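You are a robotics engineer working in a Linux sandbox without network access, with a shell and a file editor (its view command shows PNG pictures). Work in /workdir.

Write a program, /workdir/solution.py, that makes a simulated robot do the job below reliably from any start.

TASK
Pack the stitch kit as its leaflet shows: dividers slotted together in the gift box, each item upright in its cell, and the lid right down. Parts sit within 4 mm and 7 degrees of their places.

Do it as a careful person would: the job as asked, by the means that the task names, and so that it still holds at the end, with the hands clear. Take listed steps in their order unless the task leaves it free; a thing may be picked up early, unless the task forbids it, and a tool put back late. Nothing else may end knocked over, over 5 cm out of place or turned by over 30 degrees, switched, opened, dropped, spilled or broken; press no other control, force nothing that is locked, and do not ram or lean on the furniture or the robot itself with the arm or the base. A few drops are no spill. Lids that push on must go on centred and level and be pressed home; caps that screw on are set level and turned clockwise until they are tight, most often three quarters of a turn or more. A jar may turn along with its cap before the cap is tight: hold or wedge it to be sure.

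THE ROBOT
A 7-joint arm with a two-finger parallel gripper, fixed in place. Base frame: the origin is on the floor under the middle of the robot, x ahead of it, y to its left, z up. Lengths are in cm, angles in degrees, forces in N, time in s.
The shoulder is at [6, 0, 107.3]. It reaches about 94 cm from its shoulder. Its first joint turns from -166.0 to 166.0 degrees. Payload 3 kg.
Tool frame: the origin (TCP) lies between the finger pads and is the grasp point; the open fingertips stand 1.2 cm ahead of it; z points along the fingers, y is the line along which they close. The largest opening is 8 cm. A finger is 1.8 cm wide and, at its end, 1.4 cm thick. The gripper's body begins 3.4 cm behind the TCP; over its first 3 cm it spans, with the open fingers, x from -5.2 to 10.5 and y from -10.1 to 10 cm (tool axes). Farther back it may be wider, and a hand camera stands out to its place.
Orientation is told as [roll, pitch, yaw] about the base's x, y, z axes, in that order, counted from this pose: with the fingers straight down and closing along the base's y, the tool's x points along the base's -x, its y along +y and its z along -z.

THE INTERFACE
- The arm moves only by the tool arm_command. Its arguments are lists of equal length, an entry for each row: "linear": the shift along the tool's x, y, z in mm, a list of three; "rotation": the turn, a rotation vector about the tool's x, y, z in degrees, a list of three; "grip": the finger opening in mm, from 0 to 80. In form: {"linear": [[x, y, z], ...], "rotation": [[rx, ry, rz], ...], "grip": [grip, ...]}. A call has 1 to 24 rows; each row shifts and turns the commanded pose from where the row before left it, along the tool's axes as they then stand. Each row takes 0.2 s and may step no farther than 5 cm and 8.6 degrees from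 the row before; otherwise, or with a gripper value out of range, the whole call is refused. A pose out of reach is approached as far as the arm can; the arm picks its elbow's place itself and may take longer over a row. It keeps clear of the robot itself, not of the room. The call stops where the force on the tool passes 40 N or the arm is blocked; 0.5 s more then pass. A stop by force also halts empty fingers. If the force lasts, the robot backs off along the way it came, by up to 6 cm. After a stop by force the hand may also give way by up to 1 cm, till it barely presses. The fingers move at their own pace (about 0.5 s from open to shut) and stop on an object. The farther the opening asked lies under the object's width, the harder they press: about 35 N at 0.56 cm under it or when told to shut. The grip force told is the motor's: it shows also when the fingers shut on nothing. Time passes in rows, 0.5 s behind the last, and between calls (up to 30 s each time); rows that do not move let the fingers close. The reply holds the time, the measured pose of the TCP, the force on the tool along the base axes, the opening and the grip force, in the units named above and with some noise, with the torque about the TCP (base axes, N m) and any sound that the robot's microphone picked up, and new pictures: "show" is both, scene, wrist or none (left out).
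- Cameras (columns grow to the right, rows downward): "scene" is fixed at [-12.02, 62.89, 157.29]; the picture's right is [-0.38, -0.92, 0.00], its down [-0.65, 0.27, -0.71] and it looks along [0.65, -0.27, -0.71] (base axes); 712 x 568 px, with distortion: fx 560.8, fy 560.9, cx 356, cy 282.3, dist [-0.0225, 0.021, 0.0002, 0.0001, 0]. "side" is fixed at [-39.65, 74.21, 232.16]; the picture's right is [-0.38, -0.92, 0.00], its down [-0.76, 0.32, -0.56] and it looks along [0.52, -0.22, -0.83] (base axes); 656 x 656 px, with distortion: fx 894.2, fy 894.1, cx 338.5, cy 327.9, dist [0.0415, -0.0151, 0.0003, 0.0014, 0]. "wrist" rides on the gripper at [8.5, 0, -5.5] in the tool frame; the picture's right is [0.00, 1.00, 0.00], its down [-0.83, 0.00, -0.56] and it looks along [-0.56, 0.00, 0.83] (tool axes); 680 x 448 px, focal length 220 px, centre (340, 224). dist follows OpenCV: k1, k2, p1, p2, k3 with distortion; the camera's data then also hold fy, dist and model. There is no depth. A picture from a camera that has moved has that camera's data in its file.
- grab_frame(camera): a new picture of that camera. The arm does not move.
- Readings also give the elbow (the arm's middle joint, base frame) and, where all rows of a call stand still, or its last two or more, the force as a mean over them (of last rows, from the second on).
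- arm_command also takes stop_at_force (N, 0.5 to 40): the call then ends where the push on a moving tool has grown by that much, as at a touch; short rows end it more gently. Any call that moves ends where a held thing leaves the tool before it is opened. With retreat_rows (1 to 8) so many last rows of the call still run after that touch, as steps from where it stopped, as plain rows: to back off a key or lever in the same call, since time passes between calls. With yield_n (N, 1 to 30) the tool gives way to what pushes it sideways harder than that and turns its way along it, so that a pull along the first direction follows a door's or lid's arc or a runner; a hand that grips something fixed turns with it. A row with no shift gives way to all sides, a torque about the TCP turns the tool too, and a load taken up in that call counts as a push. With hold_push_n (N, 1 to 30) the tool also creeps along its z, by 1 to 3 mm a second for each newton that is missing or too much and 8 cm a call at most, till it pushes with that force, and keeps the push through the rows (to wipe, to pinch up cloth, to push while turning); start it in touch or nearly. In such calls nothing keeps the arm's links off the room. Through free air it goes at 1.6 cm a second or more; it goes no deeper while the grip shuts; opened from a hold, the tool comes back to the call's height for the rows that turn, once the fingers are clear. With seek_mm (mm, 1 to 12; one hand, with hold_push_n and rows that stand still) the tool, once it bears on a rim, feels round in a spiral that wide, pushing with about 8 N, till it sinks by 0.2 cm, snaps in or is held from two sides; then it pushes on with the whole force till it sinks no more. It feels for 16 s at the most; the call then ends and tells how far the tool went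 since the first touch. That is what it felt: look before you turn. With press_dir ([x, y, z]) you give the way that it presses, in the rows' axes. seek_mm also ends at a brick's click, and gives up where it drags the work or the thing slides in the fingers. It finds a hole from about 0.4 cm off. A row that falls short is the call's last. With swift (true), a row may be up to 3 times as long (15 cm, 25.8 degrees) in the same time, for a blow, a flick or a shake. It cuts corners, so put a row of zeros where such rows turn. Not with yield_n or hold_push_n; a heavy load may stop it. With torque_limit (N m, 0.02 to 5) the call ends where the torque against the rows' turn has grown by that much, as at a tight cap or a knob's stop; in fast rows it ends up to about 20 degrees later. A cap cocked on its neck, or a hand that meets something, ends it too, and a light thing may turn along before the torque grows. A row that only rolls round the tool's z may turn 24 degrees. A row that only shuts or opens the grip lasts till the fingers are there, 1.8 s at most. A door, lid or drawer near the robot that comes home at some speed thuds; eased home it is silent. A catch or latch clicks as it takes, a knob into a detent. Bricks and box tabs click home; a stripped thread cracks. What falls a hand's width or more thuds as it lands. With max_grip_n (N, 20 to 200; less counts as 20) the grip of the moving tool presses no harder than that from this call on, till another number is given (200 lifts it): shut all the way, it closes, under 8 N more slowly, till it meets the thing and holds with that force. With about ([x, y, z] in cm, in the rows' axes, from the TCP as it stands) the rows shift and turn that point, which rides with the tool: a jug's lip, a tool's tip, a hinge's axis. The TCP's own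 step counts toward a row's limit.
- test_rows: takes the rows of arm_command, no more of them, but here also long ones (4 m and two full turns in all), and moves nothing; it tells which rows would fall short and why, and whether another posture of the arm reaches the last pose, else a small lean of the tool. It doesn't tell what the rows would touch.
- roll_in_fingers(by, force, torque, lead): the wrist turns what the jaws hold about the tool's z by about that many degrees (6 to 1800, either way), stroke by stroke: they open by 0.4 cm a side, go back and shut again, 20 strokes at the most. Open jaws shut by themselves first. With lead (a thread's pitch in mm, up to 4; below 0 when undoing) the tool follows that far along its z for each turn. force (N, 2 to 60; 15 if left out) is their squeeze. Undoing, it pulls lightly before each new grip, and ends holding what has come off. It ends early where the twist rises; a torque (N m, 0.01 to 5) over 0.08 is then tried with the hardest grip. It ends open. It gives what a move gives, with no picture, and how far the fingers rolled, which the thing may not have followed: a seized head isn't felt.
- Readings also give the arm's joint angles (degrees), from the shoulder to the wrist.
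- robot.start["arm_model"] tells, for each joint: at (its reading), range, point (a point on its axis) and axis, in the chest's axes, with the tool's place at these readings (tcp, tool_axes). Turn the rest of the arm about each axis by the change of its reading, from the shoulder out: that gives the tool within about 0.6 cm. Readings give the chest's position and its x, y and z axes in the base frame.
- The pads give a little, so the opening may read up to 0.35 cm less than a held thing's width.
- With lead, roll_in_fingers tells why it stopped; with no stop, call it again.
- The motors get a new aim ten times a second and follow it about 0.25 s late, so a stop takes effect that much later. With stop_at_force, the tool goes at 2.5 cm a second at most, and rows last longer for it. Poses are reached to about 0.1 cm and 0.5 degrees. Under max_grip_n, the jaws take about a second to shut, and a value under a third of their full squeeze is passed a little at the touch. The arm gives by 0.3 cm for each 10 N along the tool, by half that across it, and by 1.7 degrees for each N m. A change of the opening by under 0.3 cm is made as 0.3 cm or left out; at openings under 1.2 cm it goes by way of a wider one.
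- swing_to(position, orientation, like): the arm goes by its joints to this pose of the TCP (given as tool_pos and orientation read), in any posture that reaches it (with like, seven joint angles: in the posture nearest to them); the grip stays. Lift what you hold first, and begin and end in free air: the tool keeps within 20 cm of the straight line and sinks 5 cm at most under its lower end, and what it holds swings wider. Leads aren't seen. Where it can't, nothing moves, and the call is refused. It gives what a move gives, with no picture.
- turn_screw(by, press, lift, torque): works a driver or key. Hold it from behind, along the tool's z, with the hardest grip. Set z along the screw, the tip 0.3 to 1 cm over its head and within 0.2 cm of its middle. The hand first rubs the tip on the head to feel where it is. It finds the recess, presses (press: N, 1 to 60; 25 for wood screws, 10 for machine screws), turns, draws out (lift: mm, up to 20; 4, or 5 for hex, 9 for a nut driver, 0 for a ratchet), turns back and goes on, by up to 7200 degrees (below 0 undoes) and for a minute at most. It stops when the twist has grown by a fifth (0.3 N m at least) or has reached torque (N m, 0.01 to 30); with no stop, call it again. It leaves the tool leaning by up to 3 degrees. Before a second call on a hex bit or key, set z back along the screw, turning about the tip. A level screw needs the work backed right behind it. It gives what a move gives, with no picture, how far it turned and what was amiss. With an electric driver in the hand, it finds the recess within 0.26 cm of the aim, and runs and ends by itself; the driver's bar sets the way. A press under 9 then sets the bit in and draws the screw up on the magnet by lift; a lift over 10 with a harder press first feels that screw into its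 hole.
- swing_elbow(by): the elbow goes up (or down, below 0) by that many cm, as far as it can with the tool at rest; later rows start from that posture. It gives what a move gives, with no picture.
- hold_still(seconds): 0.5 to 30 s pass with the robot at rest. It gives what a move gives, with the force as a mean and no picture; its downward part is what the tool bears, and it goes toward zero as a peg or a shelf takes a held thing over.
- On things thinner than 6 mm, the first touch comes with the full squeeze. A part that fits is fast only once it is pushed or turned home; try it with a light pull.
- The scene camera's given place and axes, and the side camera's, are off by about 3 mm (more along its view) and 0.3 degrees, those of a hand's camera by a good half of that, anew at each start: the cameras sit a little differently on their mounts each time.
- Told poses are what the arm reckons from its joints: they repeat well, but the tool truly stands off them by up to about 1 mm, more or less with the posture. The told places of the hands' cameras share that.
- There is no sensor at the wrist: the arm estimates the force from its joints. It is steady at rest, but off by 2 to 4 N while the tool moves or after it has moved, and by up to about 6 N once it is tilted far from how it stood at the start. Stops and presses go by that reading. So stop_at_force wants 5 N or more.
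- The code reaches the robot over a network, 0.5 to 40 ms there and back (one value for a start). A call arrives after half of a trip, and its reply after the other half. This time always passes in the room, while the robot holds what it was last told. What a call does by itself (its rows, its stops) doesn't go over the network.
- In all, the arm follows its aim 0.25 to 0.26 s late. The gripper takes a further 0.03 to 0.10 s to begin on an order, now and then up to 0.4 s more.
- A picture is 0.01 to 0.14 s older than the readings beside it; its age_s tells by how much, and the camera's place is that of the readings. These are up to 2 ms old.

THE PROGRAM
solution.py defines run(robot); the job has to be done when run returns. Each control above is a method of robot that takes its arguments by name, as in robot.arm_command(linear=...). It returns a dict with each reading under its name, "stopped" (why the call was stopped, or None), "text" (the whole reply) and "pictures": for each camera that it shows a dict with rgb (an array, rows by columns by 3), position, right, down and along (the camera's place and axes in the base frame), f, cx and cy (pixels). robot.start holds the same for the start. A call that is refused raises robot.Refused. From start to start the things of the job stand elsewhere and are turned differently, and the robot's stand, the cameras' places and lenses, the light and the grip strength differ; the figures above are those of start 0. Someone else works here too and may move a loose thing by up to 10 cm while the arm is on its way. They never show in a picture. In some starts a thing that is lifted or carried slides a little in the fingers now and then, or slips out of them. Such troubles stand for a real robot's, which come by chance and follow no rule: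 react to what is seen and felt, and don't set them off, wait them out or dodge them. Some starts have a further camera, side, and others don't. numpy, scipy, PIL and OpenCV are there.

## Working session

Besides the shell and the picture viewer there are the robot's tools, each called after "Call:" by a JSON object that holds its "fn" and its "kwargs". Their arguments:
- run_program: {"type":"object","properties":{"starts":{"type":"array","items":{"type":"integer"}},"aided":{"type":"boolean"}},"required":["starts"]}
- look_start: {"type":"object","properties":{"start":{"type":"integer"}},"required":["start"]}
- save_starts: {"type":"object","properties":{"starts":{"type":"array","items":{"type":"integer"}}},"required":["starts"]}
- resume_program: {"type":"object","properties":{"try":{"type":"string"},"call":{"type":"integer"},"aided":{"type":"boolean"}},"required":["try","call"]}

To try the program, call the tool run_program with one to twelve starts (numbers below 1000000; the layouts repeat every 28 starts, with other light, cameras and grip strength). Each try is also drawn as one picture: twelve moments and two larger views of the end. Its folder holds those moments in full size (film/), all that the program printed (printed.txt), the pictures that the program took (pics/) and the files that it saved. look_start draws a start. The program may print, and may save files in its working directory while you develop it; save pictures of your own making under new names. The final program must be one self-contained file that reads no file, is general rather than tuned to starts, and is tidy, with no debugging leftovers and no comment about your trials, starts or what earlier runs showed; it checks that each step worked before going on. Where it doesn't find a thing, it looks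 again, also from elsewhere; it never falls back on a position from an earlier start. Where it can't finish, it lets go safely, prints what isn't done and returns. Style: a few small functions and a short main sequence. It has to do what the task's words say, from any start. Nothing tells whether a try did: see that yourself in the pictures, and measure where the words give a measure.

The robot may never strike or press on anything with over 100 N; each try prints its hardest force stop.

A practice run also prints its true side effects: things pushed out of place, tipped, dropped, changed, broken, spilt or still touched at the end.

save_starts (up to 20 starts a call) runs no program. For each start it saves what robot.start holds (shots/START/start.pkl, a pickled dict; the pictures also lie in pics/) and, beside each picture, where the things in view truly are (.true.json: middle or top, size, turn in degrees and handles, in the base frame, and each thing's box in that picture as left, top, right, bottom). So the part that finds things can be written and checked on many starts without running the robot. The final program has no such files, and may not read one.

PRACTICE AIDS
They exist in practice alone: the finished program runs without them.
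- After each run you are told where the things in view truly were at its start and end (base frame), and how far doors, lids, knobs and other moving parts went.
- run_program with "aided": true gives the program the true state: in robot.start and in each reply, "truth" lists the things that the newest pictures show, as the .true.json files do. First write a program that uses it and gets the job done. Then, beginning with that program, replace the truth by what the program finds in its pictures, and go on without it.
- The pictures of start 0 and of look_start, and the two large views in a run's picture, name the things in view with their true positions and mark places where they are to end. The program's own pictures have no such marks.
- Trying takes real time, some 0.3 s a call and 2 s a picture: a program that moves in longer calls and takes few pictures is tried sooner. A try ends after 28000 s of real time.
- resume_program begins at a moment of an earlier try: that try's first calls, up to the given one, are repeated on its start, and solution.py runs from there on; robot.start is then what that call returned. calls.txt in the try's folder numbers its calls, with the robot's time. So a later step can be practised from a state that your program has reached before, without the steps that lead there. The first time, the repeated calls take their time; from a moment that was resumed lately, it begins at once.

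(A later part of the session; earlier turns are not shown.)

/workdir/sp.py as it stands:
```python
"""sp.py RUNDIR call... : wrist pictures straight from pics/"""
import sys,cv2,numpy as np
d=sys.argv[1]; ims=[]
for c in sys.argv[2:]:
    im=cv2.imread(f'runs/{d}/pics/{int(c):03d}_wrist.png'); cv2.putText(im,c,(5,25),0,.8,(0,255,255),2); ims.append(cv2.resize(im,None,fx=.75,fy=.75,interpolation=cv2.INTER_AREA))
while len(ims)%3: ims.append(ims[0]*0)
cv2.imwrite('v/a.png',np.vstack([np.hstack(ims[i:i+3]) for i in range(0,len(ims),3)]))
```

```bash
cd /workdir && cat > m44.txt <<'EOF'
132 56.3 35.3 -46 | 56.3 35.3 51.7 39.9 60.8 30.7 54.8 36.9 57.8 33.8 | 52.2 43.4 55.3 40.3 58.4 37.2 61.3 34.1 64.2 31.0 60.4 27.0 48.4 39.5 54.4 33.3 57.3 30.2 51.2 36.4
133 52.8 38.7 -45 | 52.9 38.7 54.4 37.2 57.5 34.1 51.4 40.2 48.3 43.2 | 48.7 46.7 51.8 43.6 54.9 40.4 57.8 37.6 61.0 34.6 56.9 30.5 44.9 42.8 50.9 36.7 53.9 33.7 47.9 39.9
134 56.1 42.0 -45 | 56.1 42.0 57.6 40.5 51.5 46.6 54.6 43.5 60.7 37.4 | 52.0 50.1 54.9 47.0 58.0 43.9 61.1 40.9 64.1 38.0 60.3 34.0 48.1 46.1 54.3 40.1 57.2 37.0 51.1 43.1
135 59.6 38.9 -46 | 59.6 38.9 55.1 43.5 64.2 34.2 58.2 40.4 61.2 37.4 | 55.5 46.8 58.6 43.7 61.4 40.7 64.5 37.5 67.5 34.7 63.7 30.8 51.7 43.1 57.6 36.8 60.6 33.8 54.5 39.9
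136 56.7 28.1 -45 | 56.8 28.1 52.2 32.7 61.3 23.5 55.2 29.6 58.3 26.5 | 52.6 36.1 55.7 32.9 58.7 29.8 61.8 26.9 64.7 23.9 60.7 19.9 48.7 32.3 54.9 26.1 57.8 23.1 51.6 29.1
137 55.7 28.7 -46 | 55.8 28.6 51.2 33.3 60.2 24.0 57.3 27.1 54.3 30.2 | 51.8 36.8 54.7 33.6 57.8 30.5 60.7 27.4 63.8 24.3 59.7 20.5 47.7 32.9 53.8 26.7 56.8 23.6 50.8 29.8
138 63.0 35.0 -45 | 63.0 35.0 64.5 33.5 58.4 39.5 61.5 36.6 67.6 30.5 | 58.9 43.0 61.8 40.0 65.0 36.9 68.0 33.9 71.1 30.9 67.2 27.0 55.0 39.2 61.1 33.1 64.2 30.1 58.0 36.0
139 56.1 35.0 -45 | 56.1 35.1 57.6 33.6 60.6 30.4 54.6 36.6 51.5 39.7 | 52.0 43.0 55.0 40.1 58.1 36.9 61.1 33.9 64.1 30.8 60.2 27.0 48.0 39.4 54.1 33.1 57.2 30.0 51.2 36.3
140 63.2 42.6 -45 | 63.2 42.6 67.7 38.0 58.6 47.3 64.7 41.1 61.7 44.2 | 59.1 50.6 62.0 47.8 65.1 44.6 68.0 41.5 71.1 38.4 67.1 34.5 55.3 46.9 61.1 40.6 64.2 37.5 58.1 43.8
141 49.4 42.5 -46 | 49.4 42.5 50.9 41.0 53.9 37.9 48.0 44.0 45.0 47.1 | 45.7 50.5 48.4 47.6 51.4 44.4 54.3 41.2 57.3 38.1 53.4 34.2 41.4 46.9 47.3 40.6 50.4 37.5 44.4 43.7
142 59.8 38.6 -45 | 59.8 38.7 55.3 43.2 64.4 34.1 58.3 40.2 61.3 37.2 | 55.6 46.8 58.7 43.7 61.8 40.6 64.8 37.6 67.9 34.6 64.0 30.6 51.8 42.8 57.9 36.6 61.0 33.8 54.9 39.7
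157 63.0 28.0 -46 | 63.1 28.0 64.6 26.5 58.5 32.6 61.5 29.5 67.6 23.4 | 59.0 36.1 62.0 33.1 65.0 29.9 68.1 26.9 71.1 23.7 67.0 19.8 55.1 32.3 61.1 26.0 64.0 23.0 58.0 29.0
EOF
cat > meas.py <<'EOF'
import sys,numpy as np
names='red yellow green blue purple black bead thimble tape pin'.split()
cells=np.array([(-2,1),(-1,1),(0,1),(1,1),(2,1),(2,-1),(-2,-1),(0,-1),(1,-1),(-1,-1)])*(4.3,2.75)
for l in open(sys.argv[1]):
    a,b,c=[np.array(x.split(),float) for x in l.split('|')]
    D=b.reshape(-1,2)-a[1:3]; I=c.reshape(-1,2)-a[1:3]
    ax=np.linalg.svd(D-D.mean(0))[2][0]; yaw=np.clip(np.degrees(np.arctan(ax[1]/ax[0])),a[3]-.5,a[3]+.5)
    t=np.radians(yaw); R=np.array([[np.cos(t),-np.sin(t)],[np.sin(t),np.cos(t)]])
    d=D@R; d[1:]=d[1:][np.argsort(d[1:,0])]; d[1:,0]-=(-6.45,-2.15,2.15,6.45)
    e=I@R-cells; n=np.linalg.norm(e,axis=1); o=np.argsort(-n)[:3]
    print(int(a[0]),f'dividers worst {10*np.linalg.norm(d,axis=1).max():.1f} mm; items',[(names[i],round(10*n[i],1)) for i in o],'mean',np.round(10*e.mean(0),1))
EOF
python3 meas.py m44.txt | sed 's/np.float64//g'; python3 - <<'EOF'
import cv2,glob,numpy as np
ims=[]
for d in sorted(glob.glob('/workdir/runs/044_*')):
    f=sorted(glob.glob(d+'/pics/*_wrist.png'))[-1]; im=cv2.imread(f)[::-1,::-1].copy(); cv2.putText(im,d[-3:],(5,30),0,1,(0,0,255),2); ims.append(cv2.resize(im,None,fx=.72,fy=.72,interpolation=cv2.INTER_AREA))
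cv2.imwrite('/workdir/v/a.png',np.vstack([np.hstack(ims[i:i+3]) for i in range(0,12,3)]))
EOF
```

```text
132 dividers worst 0.8 mm; items [('black', (2.4)), ('green', (1.4)), ('pin', (1.3))] mean [ 0.5 -0.3]
133 dividers worst 1.3 mm; items [('green', (3.0)), ('black', (2.1)), ('pin', (1.6))] mean [0.8 0.1]
134 dividers worst 0.6 mm; items [('thimble', (1.5)), ('purple', (1.4)), ('yellow', (1.1))] mean [-0.1  0.2]
135 dividers worst 1.3 mm; items [('blue', (2.7)), ('green', (2.1)), ('yellow', (2.0))] mean [ 0.6 -1.1]
136 dividers worst 1.1 mm; items [('green', (2.4)), ('yellow', (2.0)), ('black', (1.8))] mean [ 0.8 -0.5]
137 dividers worst 1.4 mm; items [('purple', (2.0)), ('green', (1.7)), ('tape', (1.3))] mean [ 1.1 -0.2]
138 dividers worst 1.0 mm; items [('bead', (1.4)), ('red', (1.0)), ('tape', (1.0))] mean [0.1 0.3]
139 dividers worst 1.3 mm; items [('bead', (2.2)), ('pin', (1.8)), ('yellow', (1.2))] mean [-0.4  0.4]
140 dividers worst 1.3 mm; items [('yellow', (2.5)), ('blue', (1.8)), ('black', (1.7))] mean [-0.8 -0.5]
141 dividers worst 1.1 mm; items [('red', (3.2)), ('black', (2.1)), ('purple', (1.4))] mean [ 0.2 -0.2]
142 dividers worst 1.2 mm; items [('tape', (2.1)), ('red', (1.9)), ('purple', (1.6))] mean [-0.3  0.8]
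157 dividers worst 1.0 mm; items [('black', (1.5)), ('purple', (1.4)), ('pin', (1.4))] mean [0.4 0.1]
```

View /workdir/v/a.png

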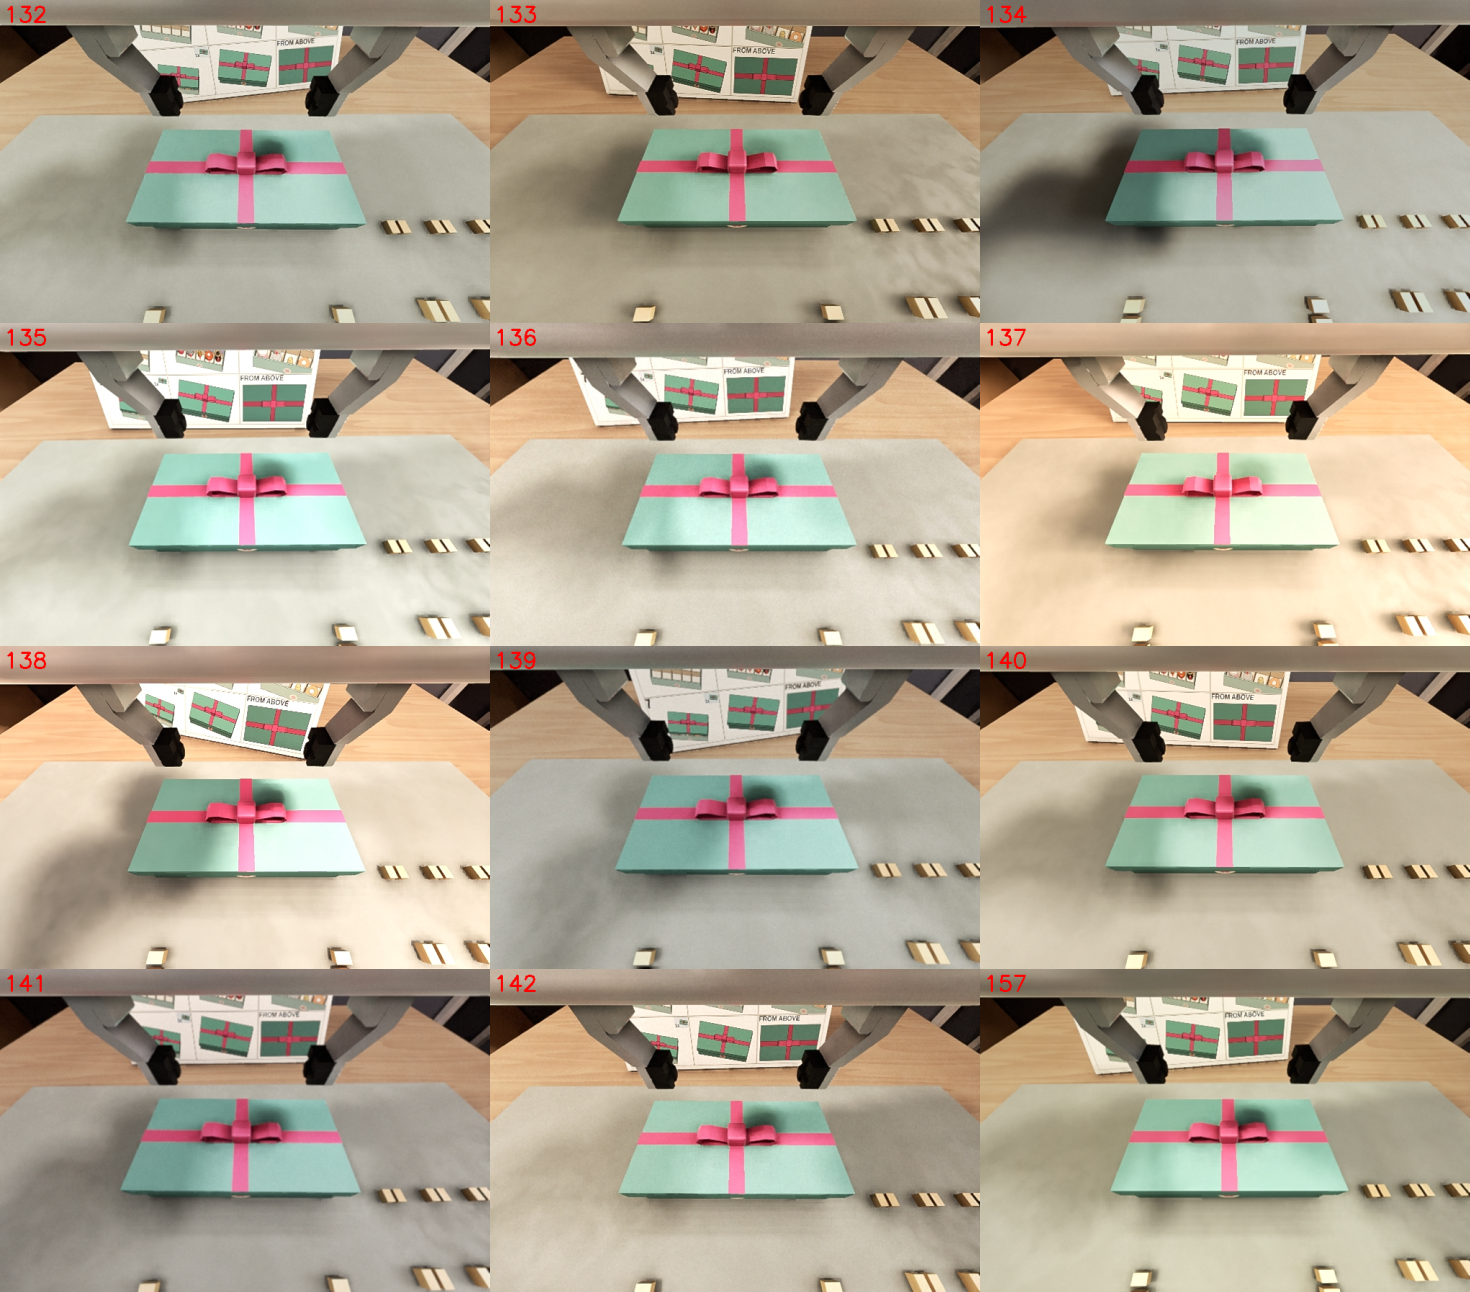

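```bash
cd /workdir && export OMP_NUM_THREADS=1 OPENBLAS_NUM_THREADS=1 && cat > wt.py <<'EOF'
"""wt.py PREFIX: the last look into the open box, and the white tin measured there"""
import sys,cv2,glob,json,numpy as np,solution as S
from solution import *
def pic(f):
    p=json.load(open(f[:-3]+'json')); p['rgb']=cv2.imread(f)[...,::-1]; return p
ims=[]
for d in sorted(glob.glob(f'runs/{sys.argv[1]}_*')):
    F=sorted(glob.glob(d+'/pics/*_wrist.png'),key=lambda f:int(f.split('/')[-1].split('_')[0]))
    down=[f for f in F[:-1] if json.load(open(f[:-3]+'json'))['along'][2]<-.96]
    f=down[-2]; im=cv2.imread(f)[::-1,::-1].copy()[90:]; cv2.putText(im,d[-3:]+' '+f.split('/')[-1][:3],(5,30),0,1,(0,0,255),2); ims.append(cv2.resize(im,None,fx=.75,fy=.75,interpolation=cv2.INTER_AREA))
while len(ims)%3: ims.append(ims[0]*0)
cv2.imwrite('v/a.png',np.vstack([np.hstack(ims[i:i+3]) for i in range(0,len(ims),3)]))
EOF
python3 wt.py 044; ls runs/044_start141/pics | grep png | tr '\n' ' ' | sed 's/_wrist.png//g'
```

```text
000_scene.png 000_side.png 000 001_scene.png 003 005 006 008 009 010 012 013 020 024 031 033 034 041 045 052 056 058 064 068 077 079 085 089 098 099 105 109 118 119 125 131 132 138 143 144 150 156 157 163 168 169 175 181 187 194 200 207 208 214 219 220 226 231 232 238 243 244 250 255 256 262 267 273 275 280 285 286 287 294 303 
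```

View /workdir/v/a.png

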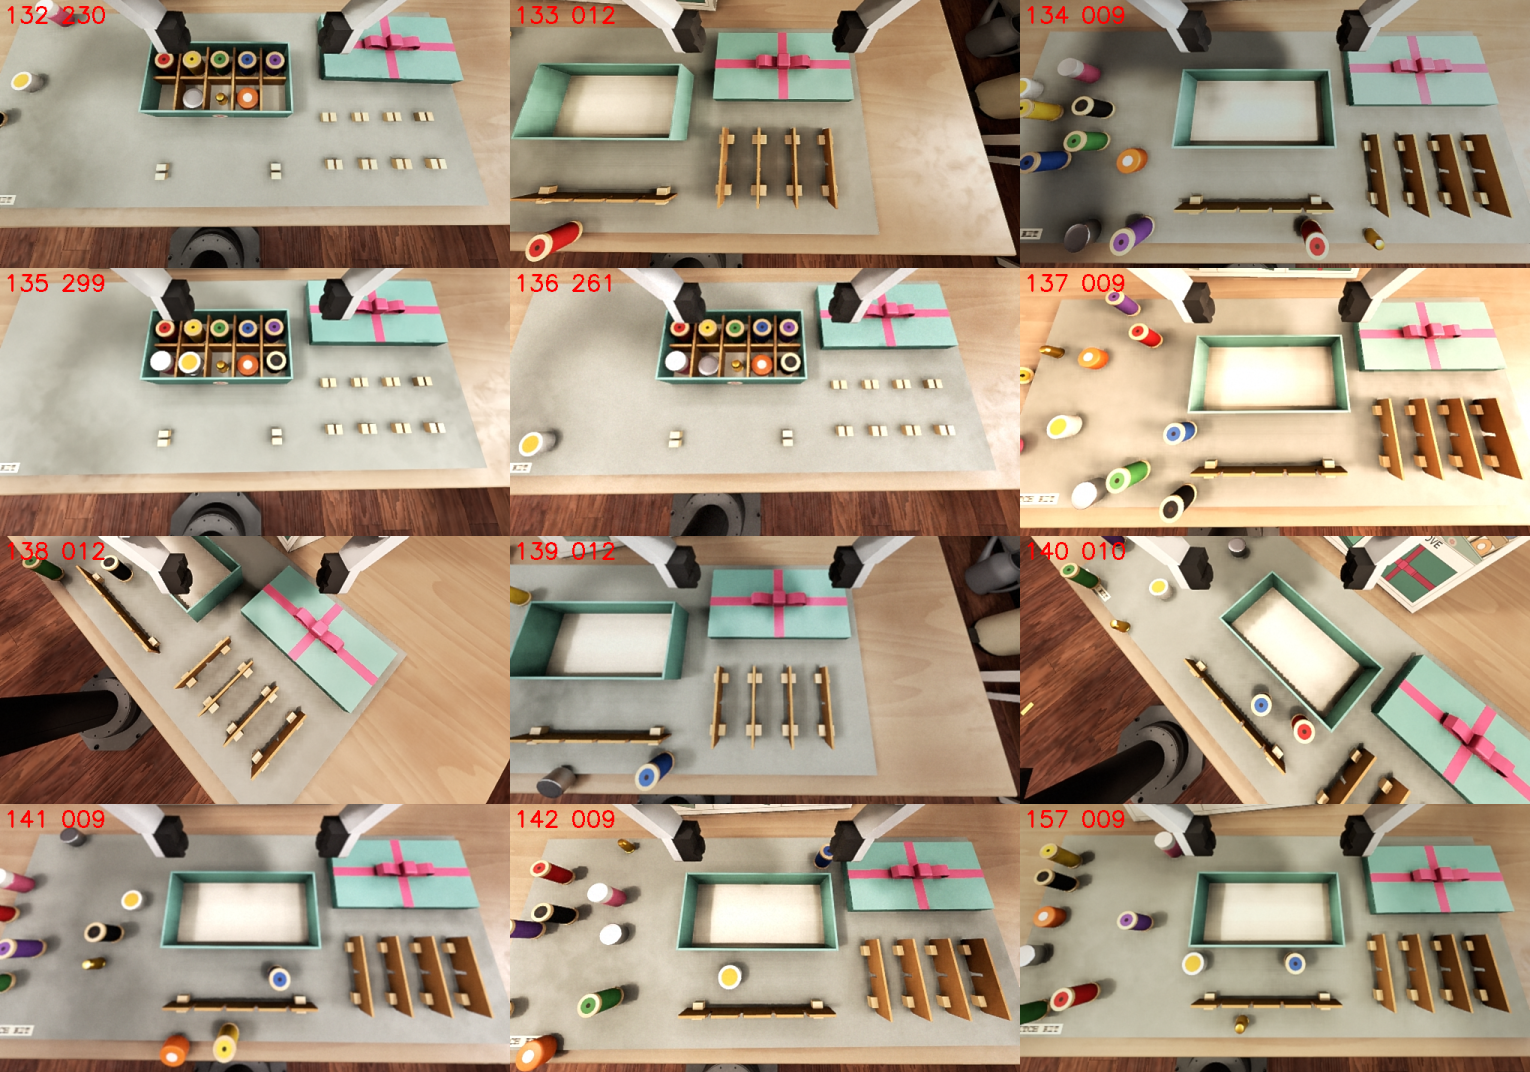

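```bash
cd /workdir && export OMP_NUM_THREADS=1 OPENBLAS_NUM_THREADS=1 && cat > wt.py <<'EOF'
"""wt.py PREFIX: the last look at the white tin in the open box"""
import sys,cv2,glob,json,numpy as np
ims=[]
for d in sorted(glob.glob(f'runs/{sys.argv[1]}_*')):
    F=sorted(glob.glob(d+'/pics/*_wrist.png'),key=lambda f:int(f.split('/')[-1].split('_')[0]))
    J={f:json.load(open(f[:-3]+'json')) for f in F}
    f=[f for f in F[:-1] if abs(J[f]['position'][2]-91.85)<.4 and abs(J[f]['right'][0]+.707)<.1 and J[f]['right'][1]>.6][-1]
    im=cv2.imread(f)[::-1,::-1].copy()[160:448,180:680]; cv2.putText(im,d[-3:]+' '+f.split('/')[-1][:3],(5,30),0,1,(0,0,255),2); ims.append(im)
while len(ims)%3: ims.append(ims[0]*0)
cv2.imwrite('v/b.png',np.vstack([np.hstack(ims[i:i+3]) for i in range(0,len(ims),3)]))
EOF
python3 wt.py 044; python3 sp.py 044_start141 169 175 181 187 194 200; for i in 175 181 187 194 200; do cat runs/044_start141/pics/${i}_wrist.json; echo; done
```

```text
{"position": [39.59, 44.8, 90.82], "right": [-0.6939, 0.7201, -0.0054], "down": [0.5934, 0.5762, 0.5621], "along": [0.4079, 0.3868, -0.827], "f": 219.9, "cx": 340.0, "cy": 224.0, "age_s": 0.022}
{"position": [44.31, 48.98, 91.29], "right": [-0.6937, 0.7202, -0.0001], "down": [0.5948, 0.573, 0.5639], "along": [0.4063, 0.391, -0.8258], "f": 219.9, "cx": 340.0, "cy": 224.0, "age_s": 0.039}
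{"position": [44.2, 48.86, 90.92], "right": [-0.6935, 0.7204, -0.0005], "down": [0.5949, 0.573, 0.5638], "along": [0.4065, 0.3907, -0.8259], "f": 219.9, "cx": 340.0, "cy": 224.0, "age_s": 0.045}
{"position": [44.28, 48.92, 90.99], "right": [-0.6938, 0.7202, -0.0003], "down": [0.5947, 0.5733, 0.5637], "along": [0.4062, 0.3909, -0.826], "f": 219.9, "cx": 340.0, "cy": 224.0, "age_s": 0.022}
{"position": [44.23, 48.92, 91.0], "right": [-0.6938, 0.7202, -0.0003], "down": [0.5947, 0.5733, 0.5636], "along": [0.4062, 0.3909, -0.826], "f": 219.9, "cx": 340.0, "cy": 224.0, "age_s": 0.021}
```

View /workdir/v/b.png

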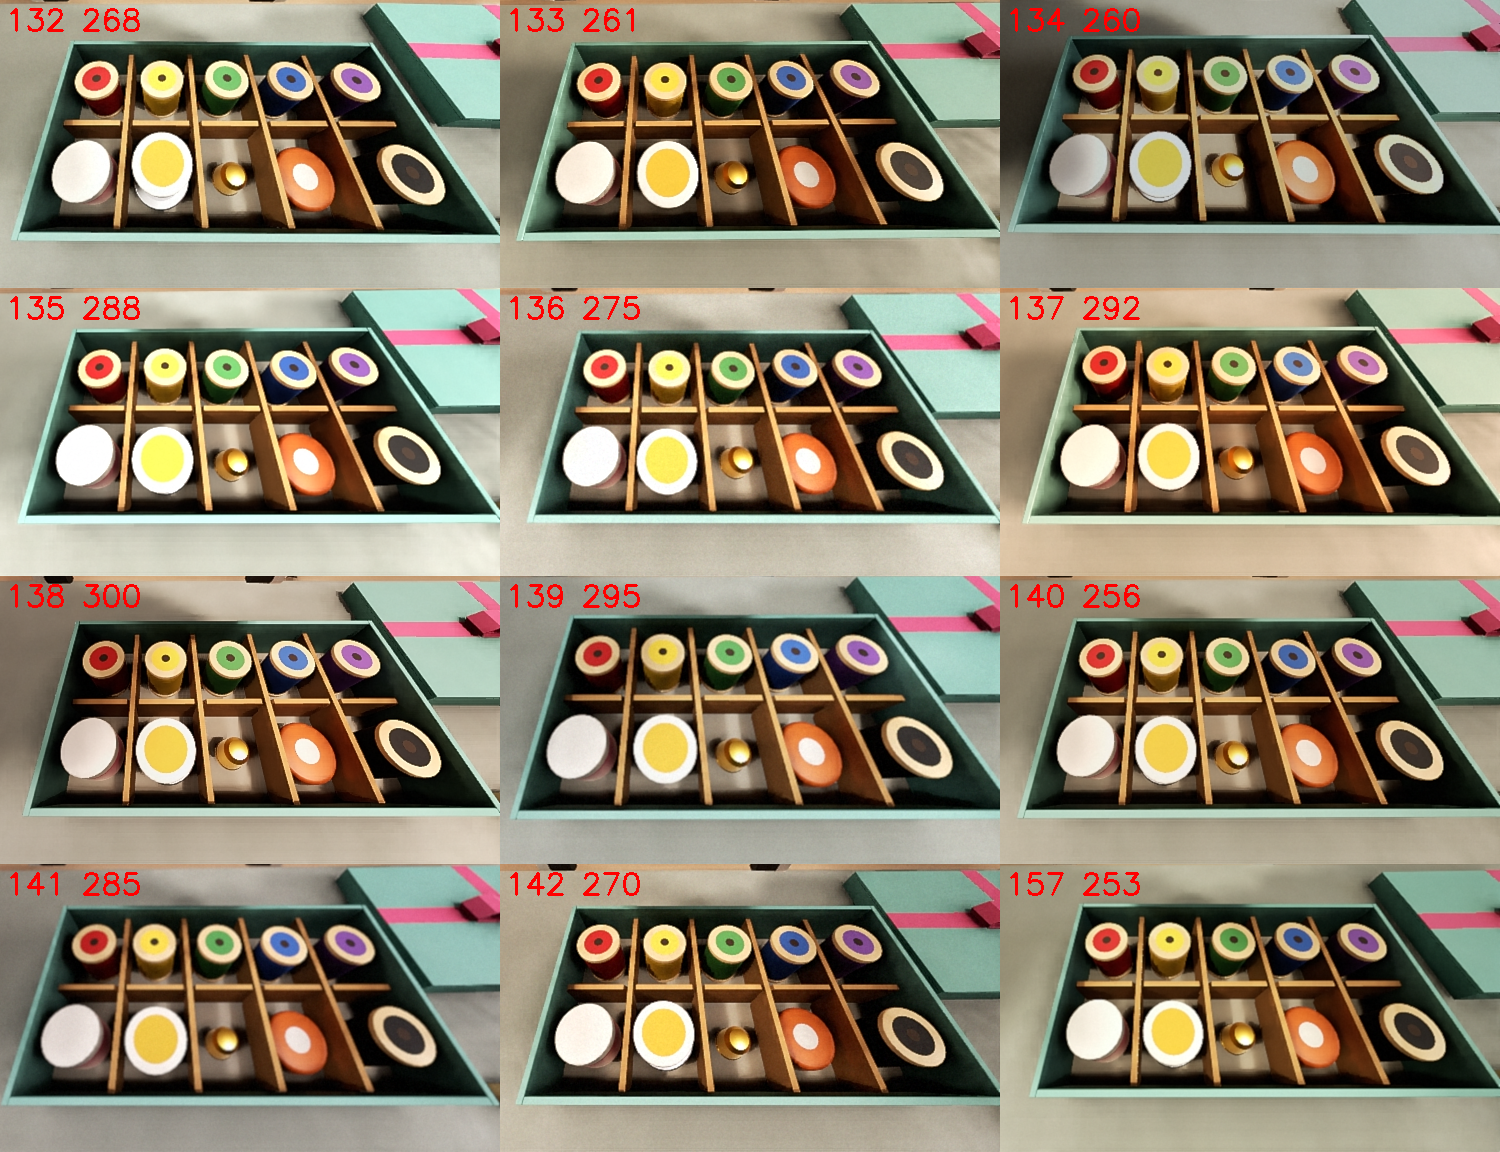

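View /workdir/v/a.png

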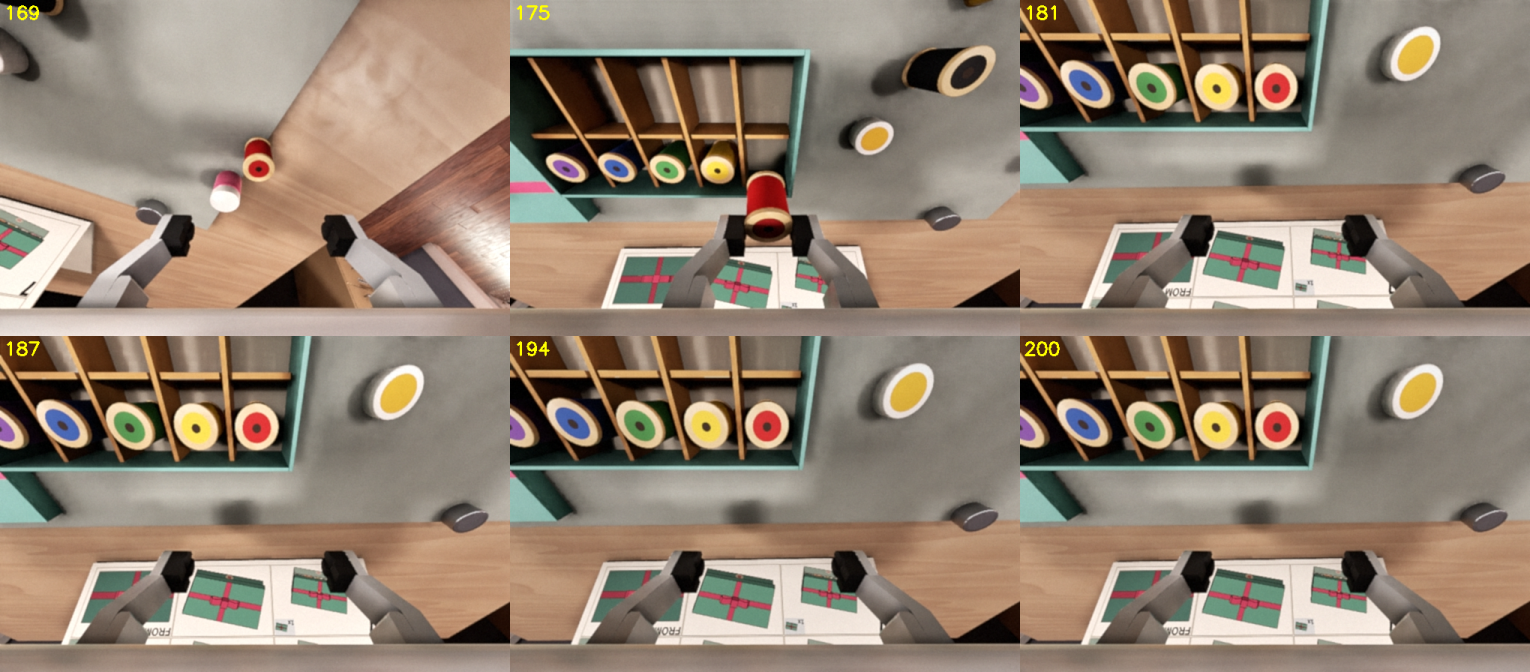

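```bash
cd /workdir && cmp solution.py old/final_044.py && echo same && wc -l solution.py && ls runs | tail -15
```

```text
same
1664 solution.py
041_start129
042_start129
043_start104
044_start132
044_start133
044_start134
044_start135
044_start136
044_start137
044_start138
044_start139
044_start140
044_start141
044_start142
044_start157
```

View /workdir/runs/044_start132/pics/268_wrist.png

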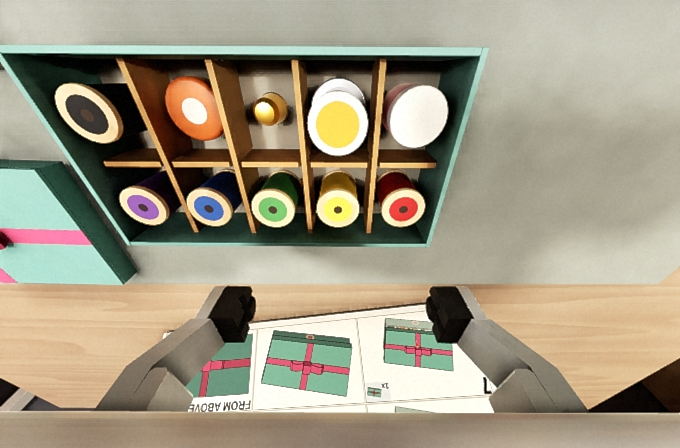

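```bash
cd /workdir && ls runs/044_start132 runs/044_start132/pics | tail -40 && cat runs/044_start132/pics/268_wrist.json && cat runs/044_start132/printed.txt && cat meas.py && head -c 2500 m44.txt
```

```text
226_wrist.json
226_wrist.png
228_wrist.json
228_wrist.png
229_wrist.json
229_wrist.png
230_wrist.json
230_wrist.png
231_wrist.json
231_wrist.png
232_wrist.json
232_wrist.png
233_wrist.json
233_wrist.png
239_wrist.json
239_wrist.png
244_wrist.json
244_wrist.png
245_wrist.json
245_wrist.png
251_wrist.json
251_wrist.png
256_wrist.json
256_wrist.png
257_wrist.json
257_wrist.png
263_wrist.json
263_wrist.png
268_wrist.json
268_wrist.png
275_wrist.json
275_wrist.png
276_wrist.json
276_wrist.png
277_wrist.json
277_wrist.png
282_wrist.json
282_wrist.png
292_wrist.json
292_wrist.png
{"position": [50.03, 35.2, 91.86], "right": [-0.7026, 0.7116, -0.0015], "down": [0.5894, 0.5831, 0.5592], "along": [0.3988, 0.392, -0.8291], "f": 219.9, "cx": 340.0, "cy": 224.0, "age_s": 0.02}The kit is packed.
import sys,numpy as np
names='red yellow green blue purple black bead thimble tape pin'.split()
cells=np.array([(-2,1),(-1,1),(0,1),(1,1),(2,1),(2,-1),(-2,-1),(0,-1),(1,-1),(-1,-1)])*(4.3,2.75)
for l in open(sys.argv[1]):
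    a,b,c=[np.array(x.split(),float) for x in l.split('|')]
    D=b.reshape(-1,2)-a[1:3]; I=c.reshape(-1,2)-a[1:3]
    ax=np.linalg.svd(D-D.mean(0))[2][0]; yaw=np.clip(np.degrees(np.arctan(ax[1]/ax[0])),a[3]-.5,a[3]+.5)
    t=np.radians(yaw); R=np.array([[np.cos(t),-np.sin(t)],[np.sin(t),np.cos(t)]])
    d=D@R; d[1:]=d[1:][np.argsort(d[1:,0])]; d[1:,0]-=(-6.45,-2.15,2.15,6.45)
    e=I@R-cells; n=np.linalg.norm(e,axis=1); o=np.argsort(-n)[:3]
    print(int(a[0]),f'dividers worst {10*np.linalg.norm(d,axis=1).max():.1f} mm; items',[(names[i],round(10*n[i],1)) for i in o],'mean',np.round(10*e.mean(0),1))
132 56.3 35.3 -46 | 56.3 35.3 51.7 39.9 60.8 30.7 54.8 36.9 57.8 33.8 | 52.2 43.4 55.3 40.3 58.4 37.2 61.3 34.1 64.2 31.0 60.4 27.0 48.4 39.5 54.4 33.3 57.3 30.2 51.2 36.4
133 52.8 38.7 -45 | 52.9 38.7 54.4 37.2 57.5 34.1 51.4 40.2 48.3 43.2 | 48.7 46.7 51.8 43.6 54.9 40.4 57.8 37.6 61.0 34.6 56.9 30.5 44.9 42.8 50.9 36.7 53.9 33.7 47.9 39.9
134 56.1 42.0 -45 | 56.1 42.0 57.6 40.5 51.5 46.6 54.6 43.5 60.7 37.4 | 52.0 50.1 54.9 47.0 58.0 43.9 61.1 40.9 64.1 38.0 60.3 34.0 48.1 46.1 54.3 40.1 57.2 37.0 51.1 43.1
135 59.6 38.9 -46 | 59.6 38.9 55.1 43.5 64.2 34.2 58.2 40.4 61.2 37.4 | 55.5 46.8 58.6 43.7 61.4 40.7 64.5 37.5 67.5 34.7 63.7 30.8 51.7 43.1 57.6 36.8 60.6 33.8 54.5 39.9
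136 56.7 28.1 -45 | 56.8 28.1 52.2 32.7 61.3 23.5 55.2 29.6 58.3 26.5 | 52.6 36.1 55.7 32.9 58.7 29.8 61.8 26.9 64.7 23.9 60.7 19.9 48.7 32.3 54.9 26.1 57.8 23.1 51.6 29.1
137 55.7 28.7 -46 | 55.8 28.6 51.2 33.3 60.2 24.0 57.3 27.1 54.3 30.2 | 51.8 36.8 54.7 33.6 57.8 30.5 60.7 27.4 63.8 24.3 59.7 20.5 47.7 32.9 53.8 26.7 56.8 23.6 50.8 29.8
138 63.0 35.0 -45 | 63.0 35.0 64.5 33.5 58.4 39.5 61.5 36.6 67.6 30.5 | 58.9 43.0 61.8 40.0 65.0 36.9 68.0 33.9 71.1 30.9 67.2 27.0 55.0 39.2 61.1 33.1 64.2 30.1 58.0 36.0
139 56.1 35.0 -45 | 56.1 35.1 57.6 33.6 60.6 30.4 54.6 36.6 51.5 39.7 | 52.0 43.0 55.0 40.1 58.1 36.9 61.1 33.9 64.1 30.8 60.2 27.0 48.0 39.4 54.1 33.1 57.2 30.0 51.2 36.3
140 63.2 42.6 -45 | 63.2 42.6 67.7 38.0 58.6 47.3 64.7 41.1 61.7 44.2 | 59.1 50.6 62.0 47.8 65.1 44.6 68.0 41.5 71.1 38.4 67.1 34.5 55.3 46.9 61.1 40.6 64.2 37.5 58.1 43.8
141 49.4 42.5 -46 | 49.4 42.5 50.9 41.0 53.9 37.9 48.0 44.0 45.0 47.1 | 45.7 50.5 48.4 47.6 51.4 44.4 54.3 41.2 57.3 38.1 53.4 34.2 41.4 46.9 47.3 40.6 50.4 37.5 44.4 43.7
142 59.8 38.6 -45 | 59.8 38.7 55.3 43.2 64.4 34.1 58.3 40.2 61.3 37.2 | 55.6 46.8 58.7 43.7 61.8 40.6 64.8 37.6 67.9 34.6 64.0 30.6 51.8 42.8 57.9 36.6 61.0 33.8 54.9 39.7
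157 63.0 28.0 -46 | 63.1 28.0 64.6 26.5 58.5 32.6 61.5 29.5 67.6 23.4 | 59.0 36.1 62.0 33.1 65.0 29.9 68.1 26.9 71.1 23.7 67.0 19.8 55.1 32.3 61.1 26.0 64.0 23.0 58.0 29.0
```

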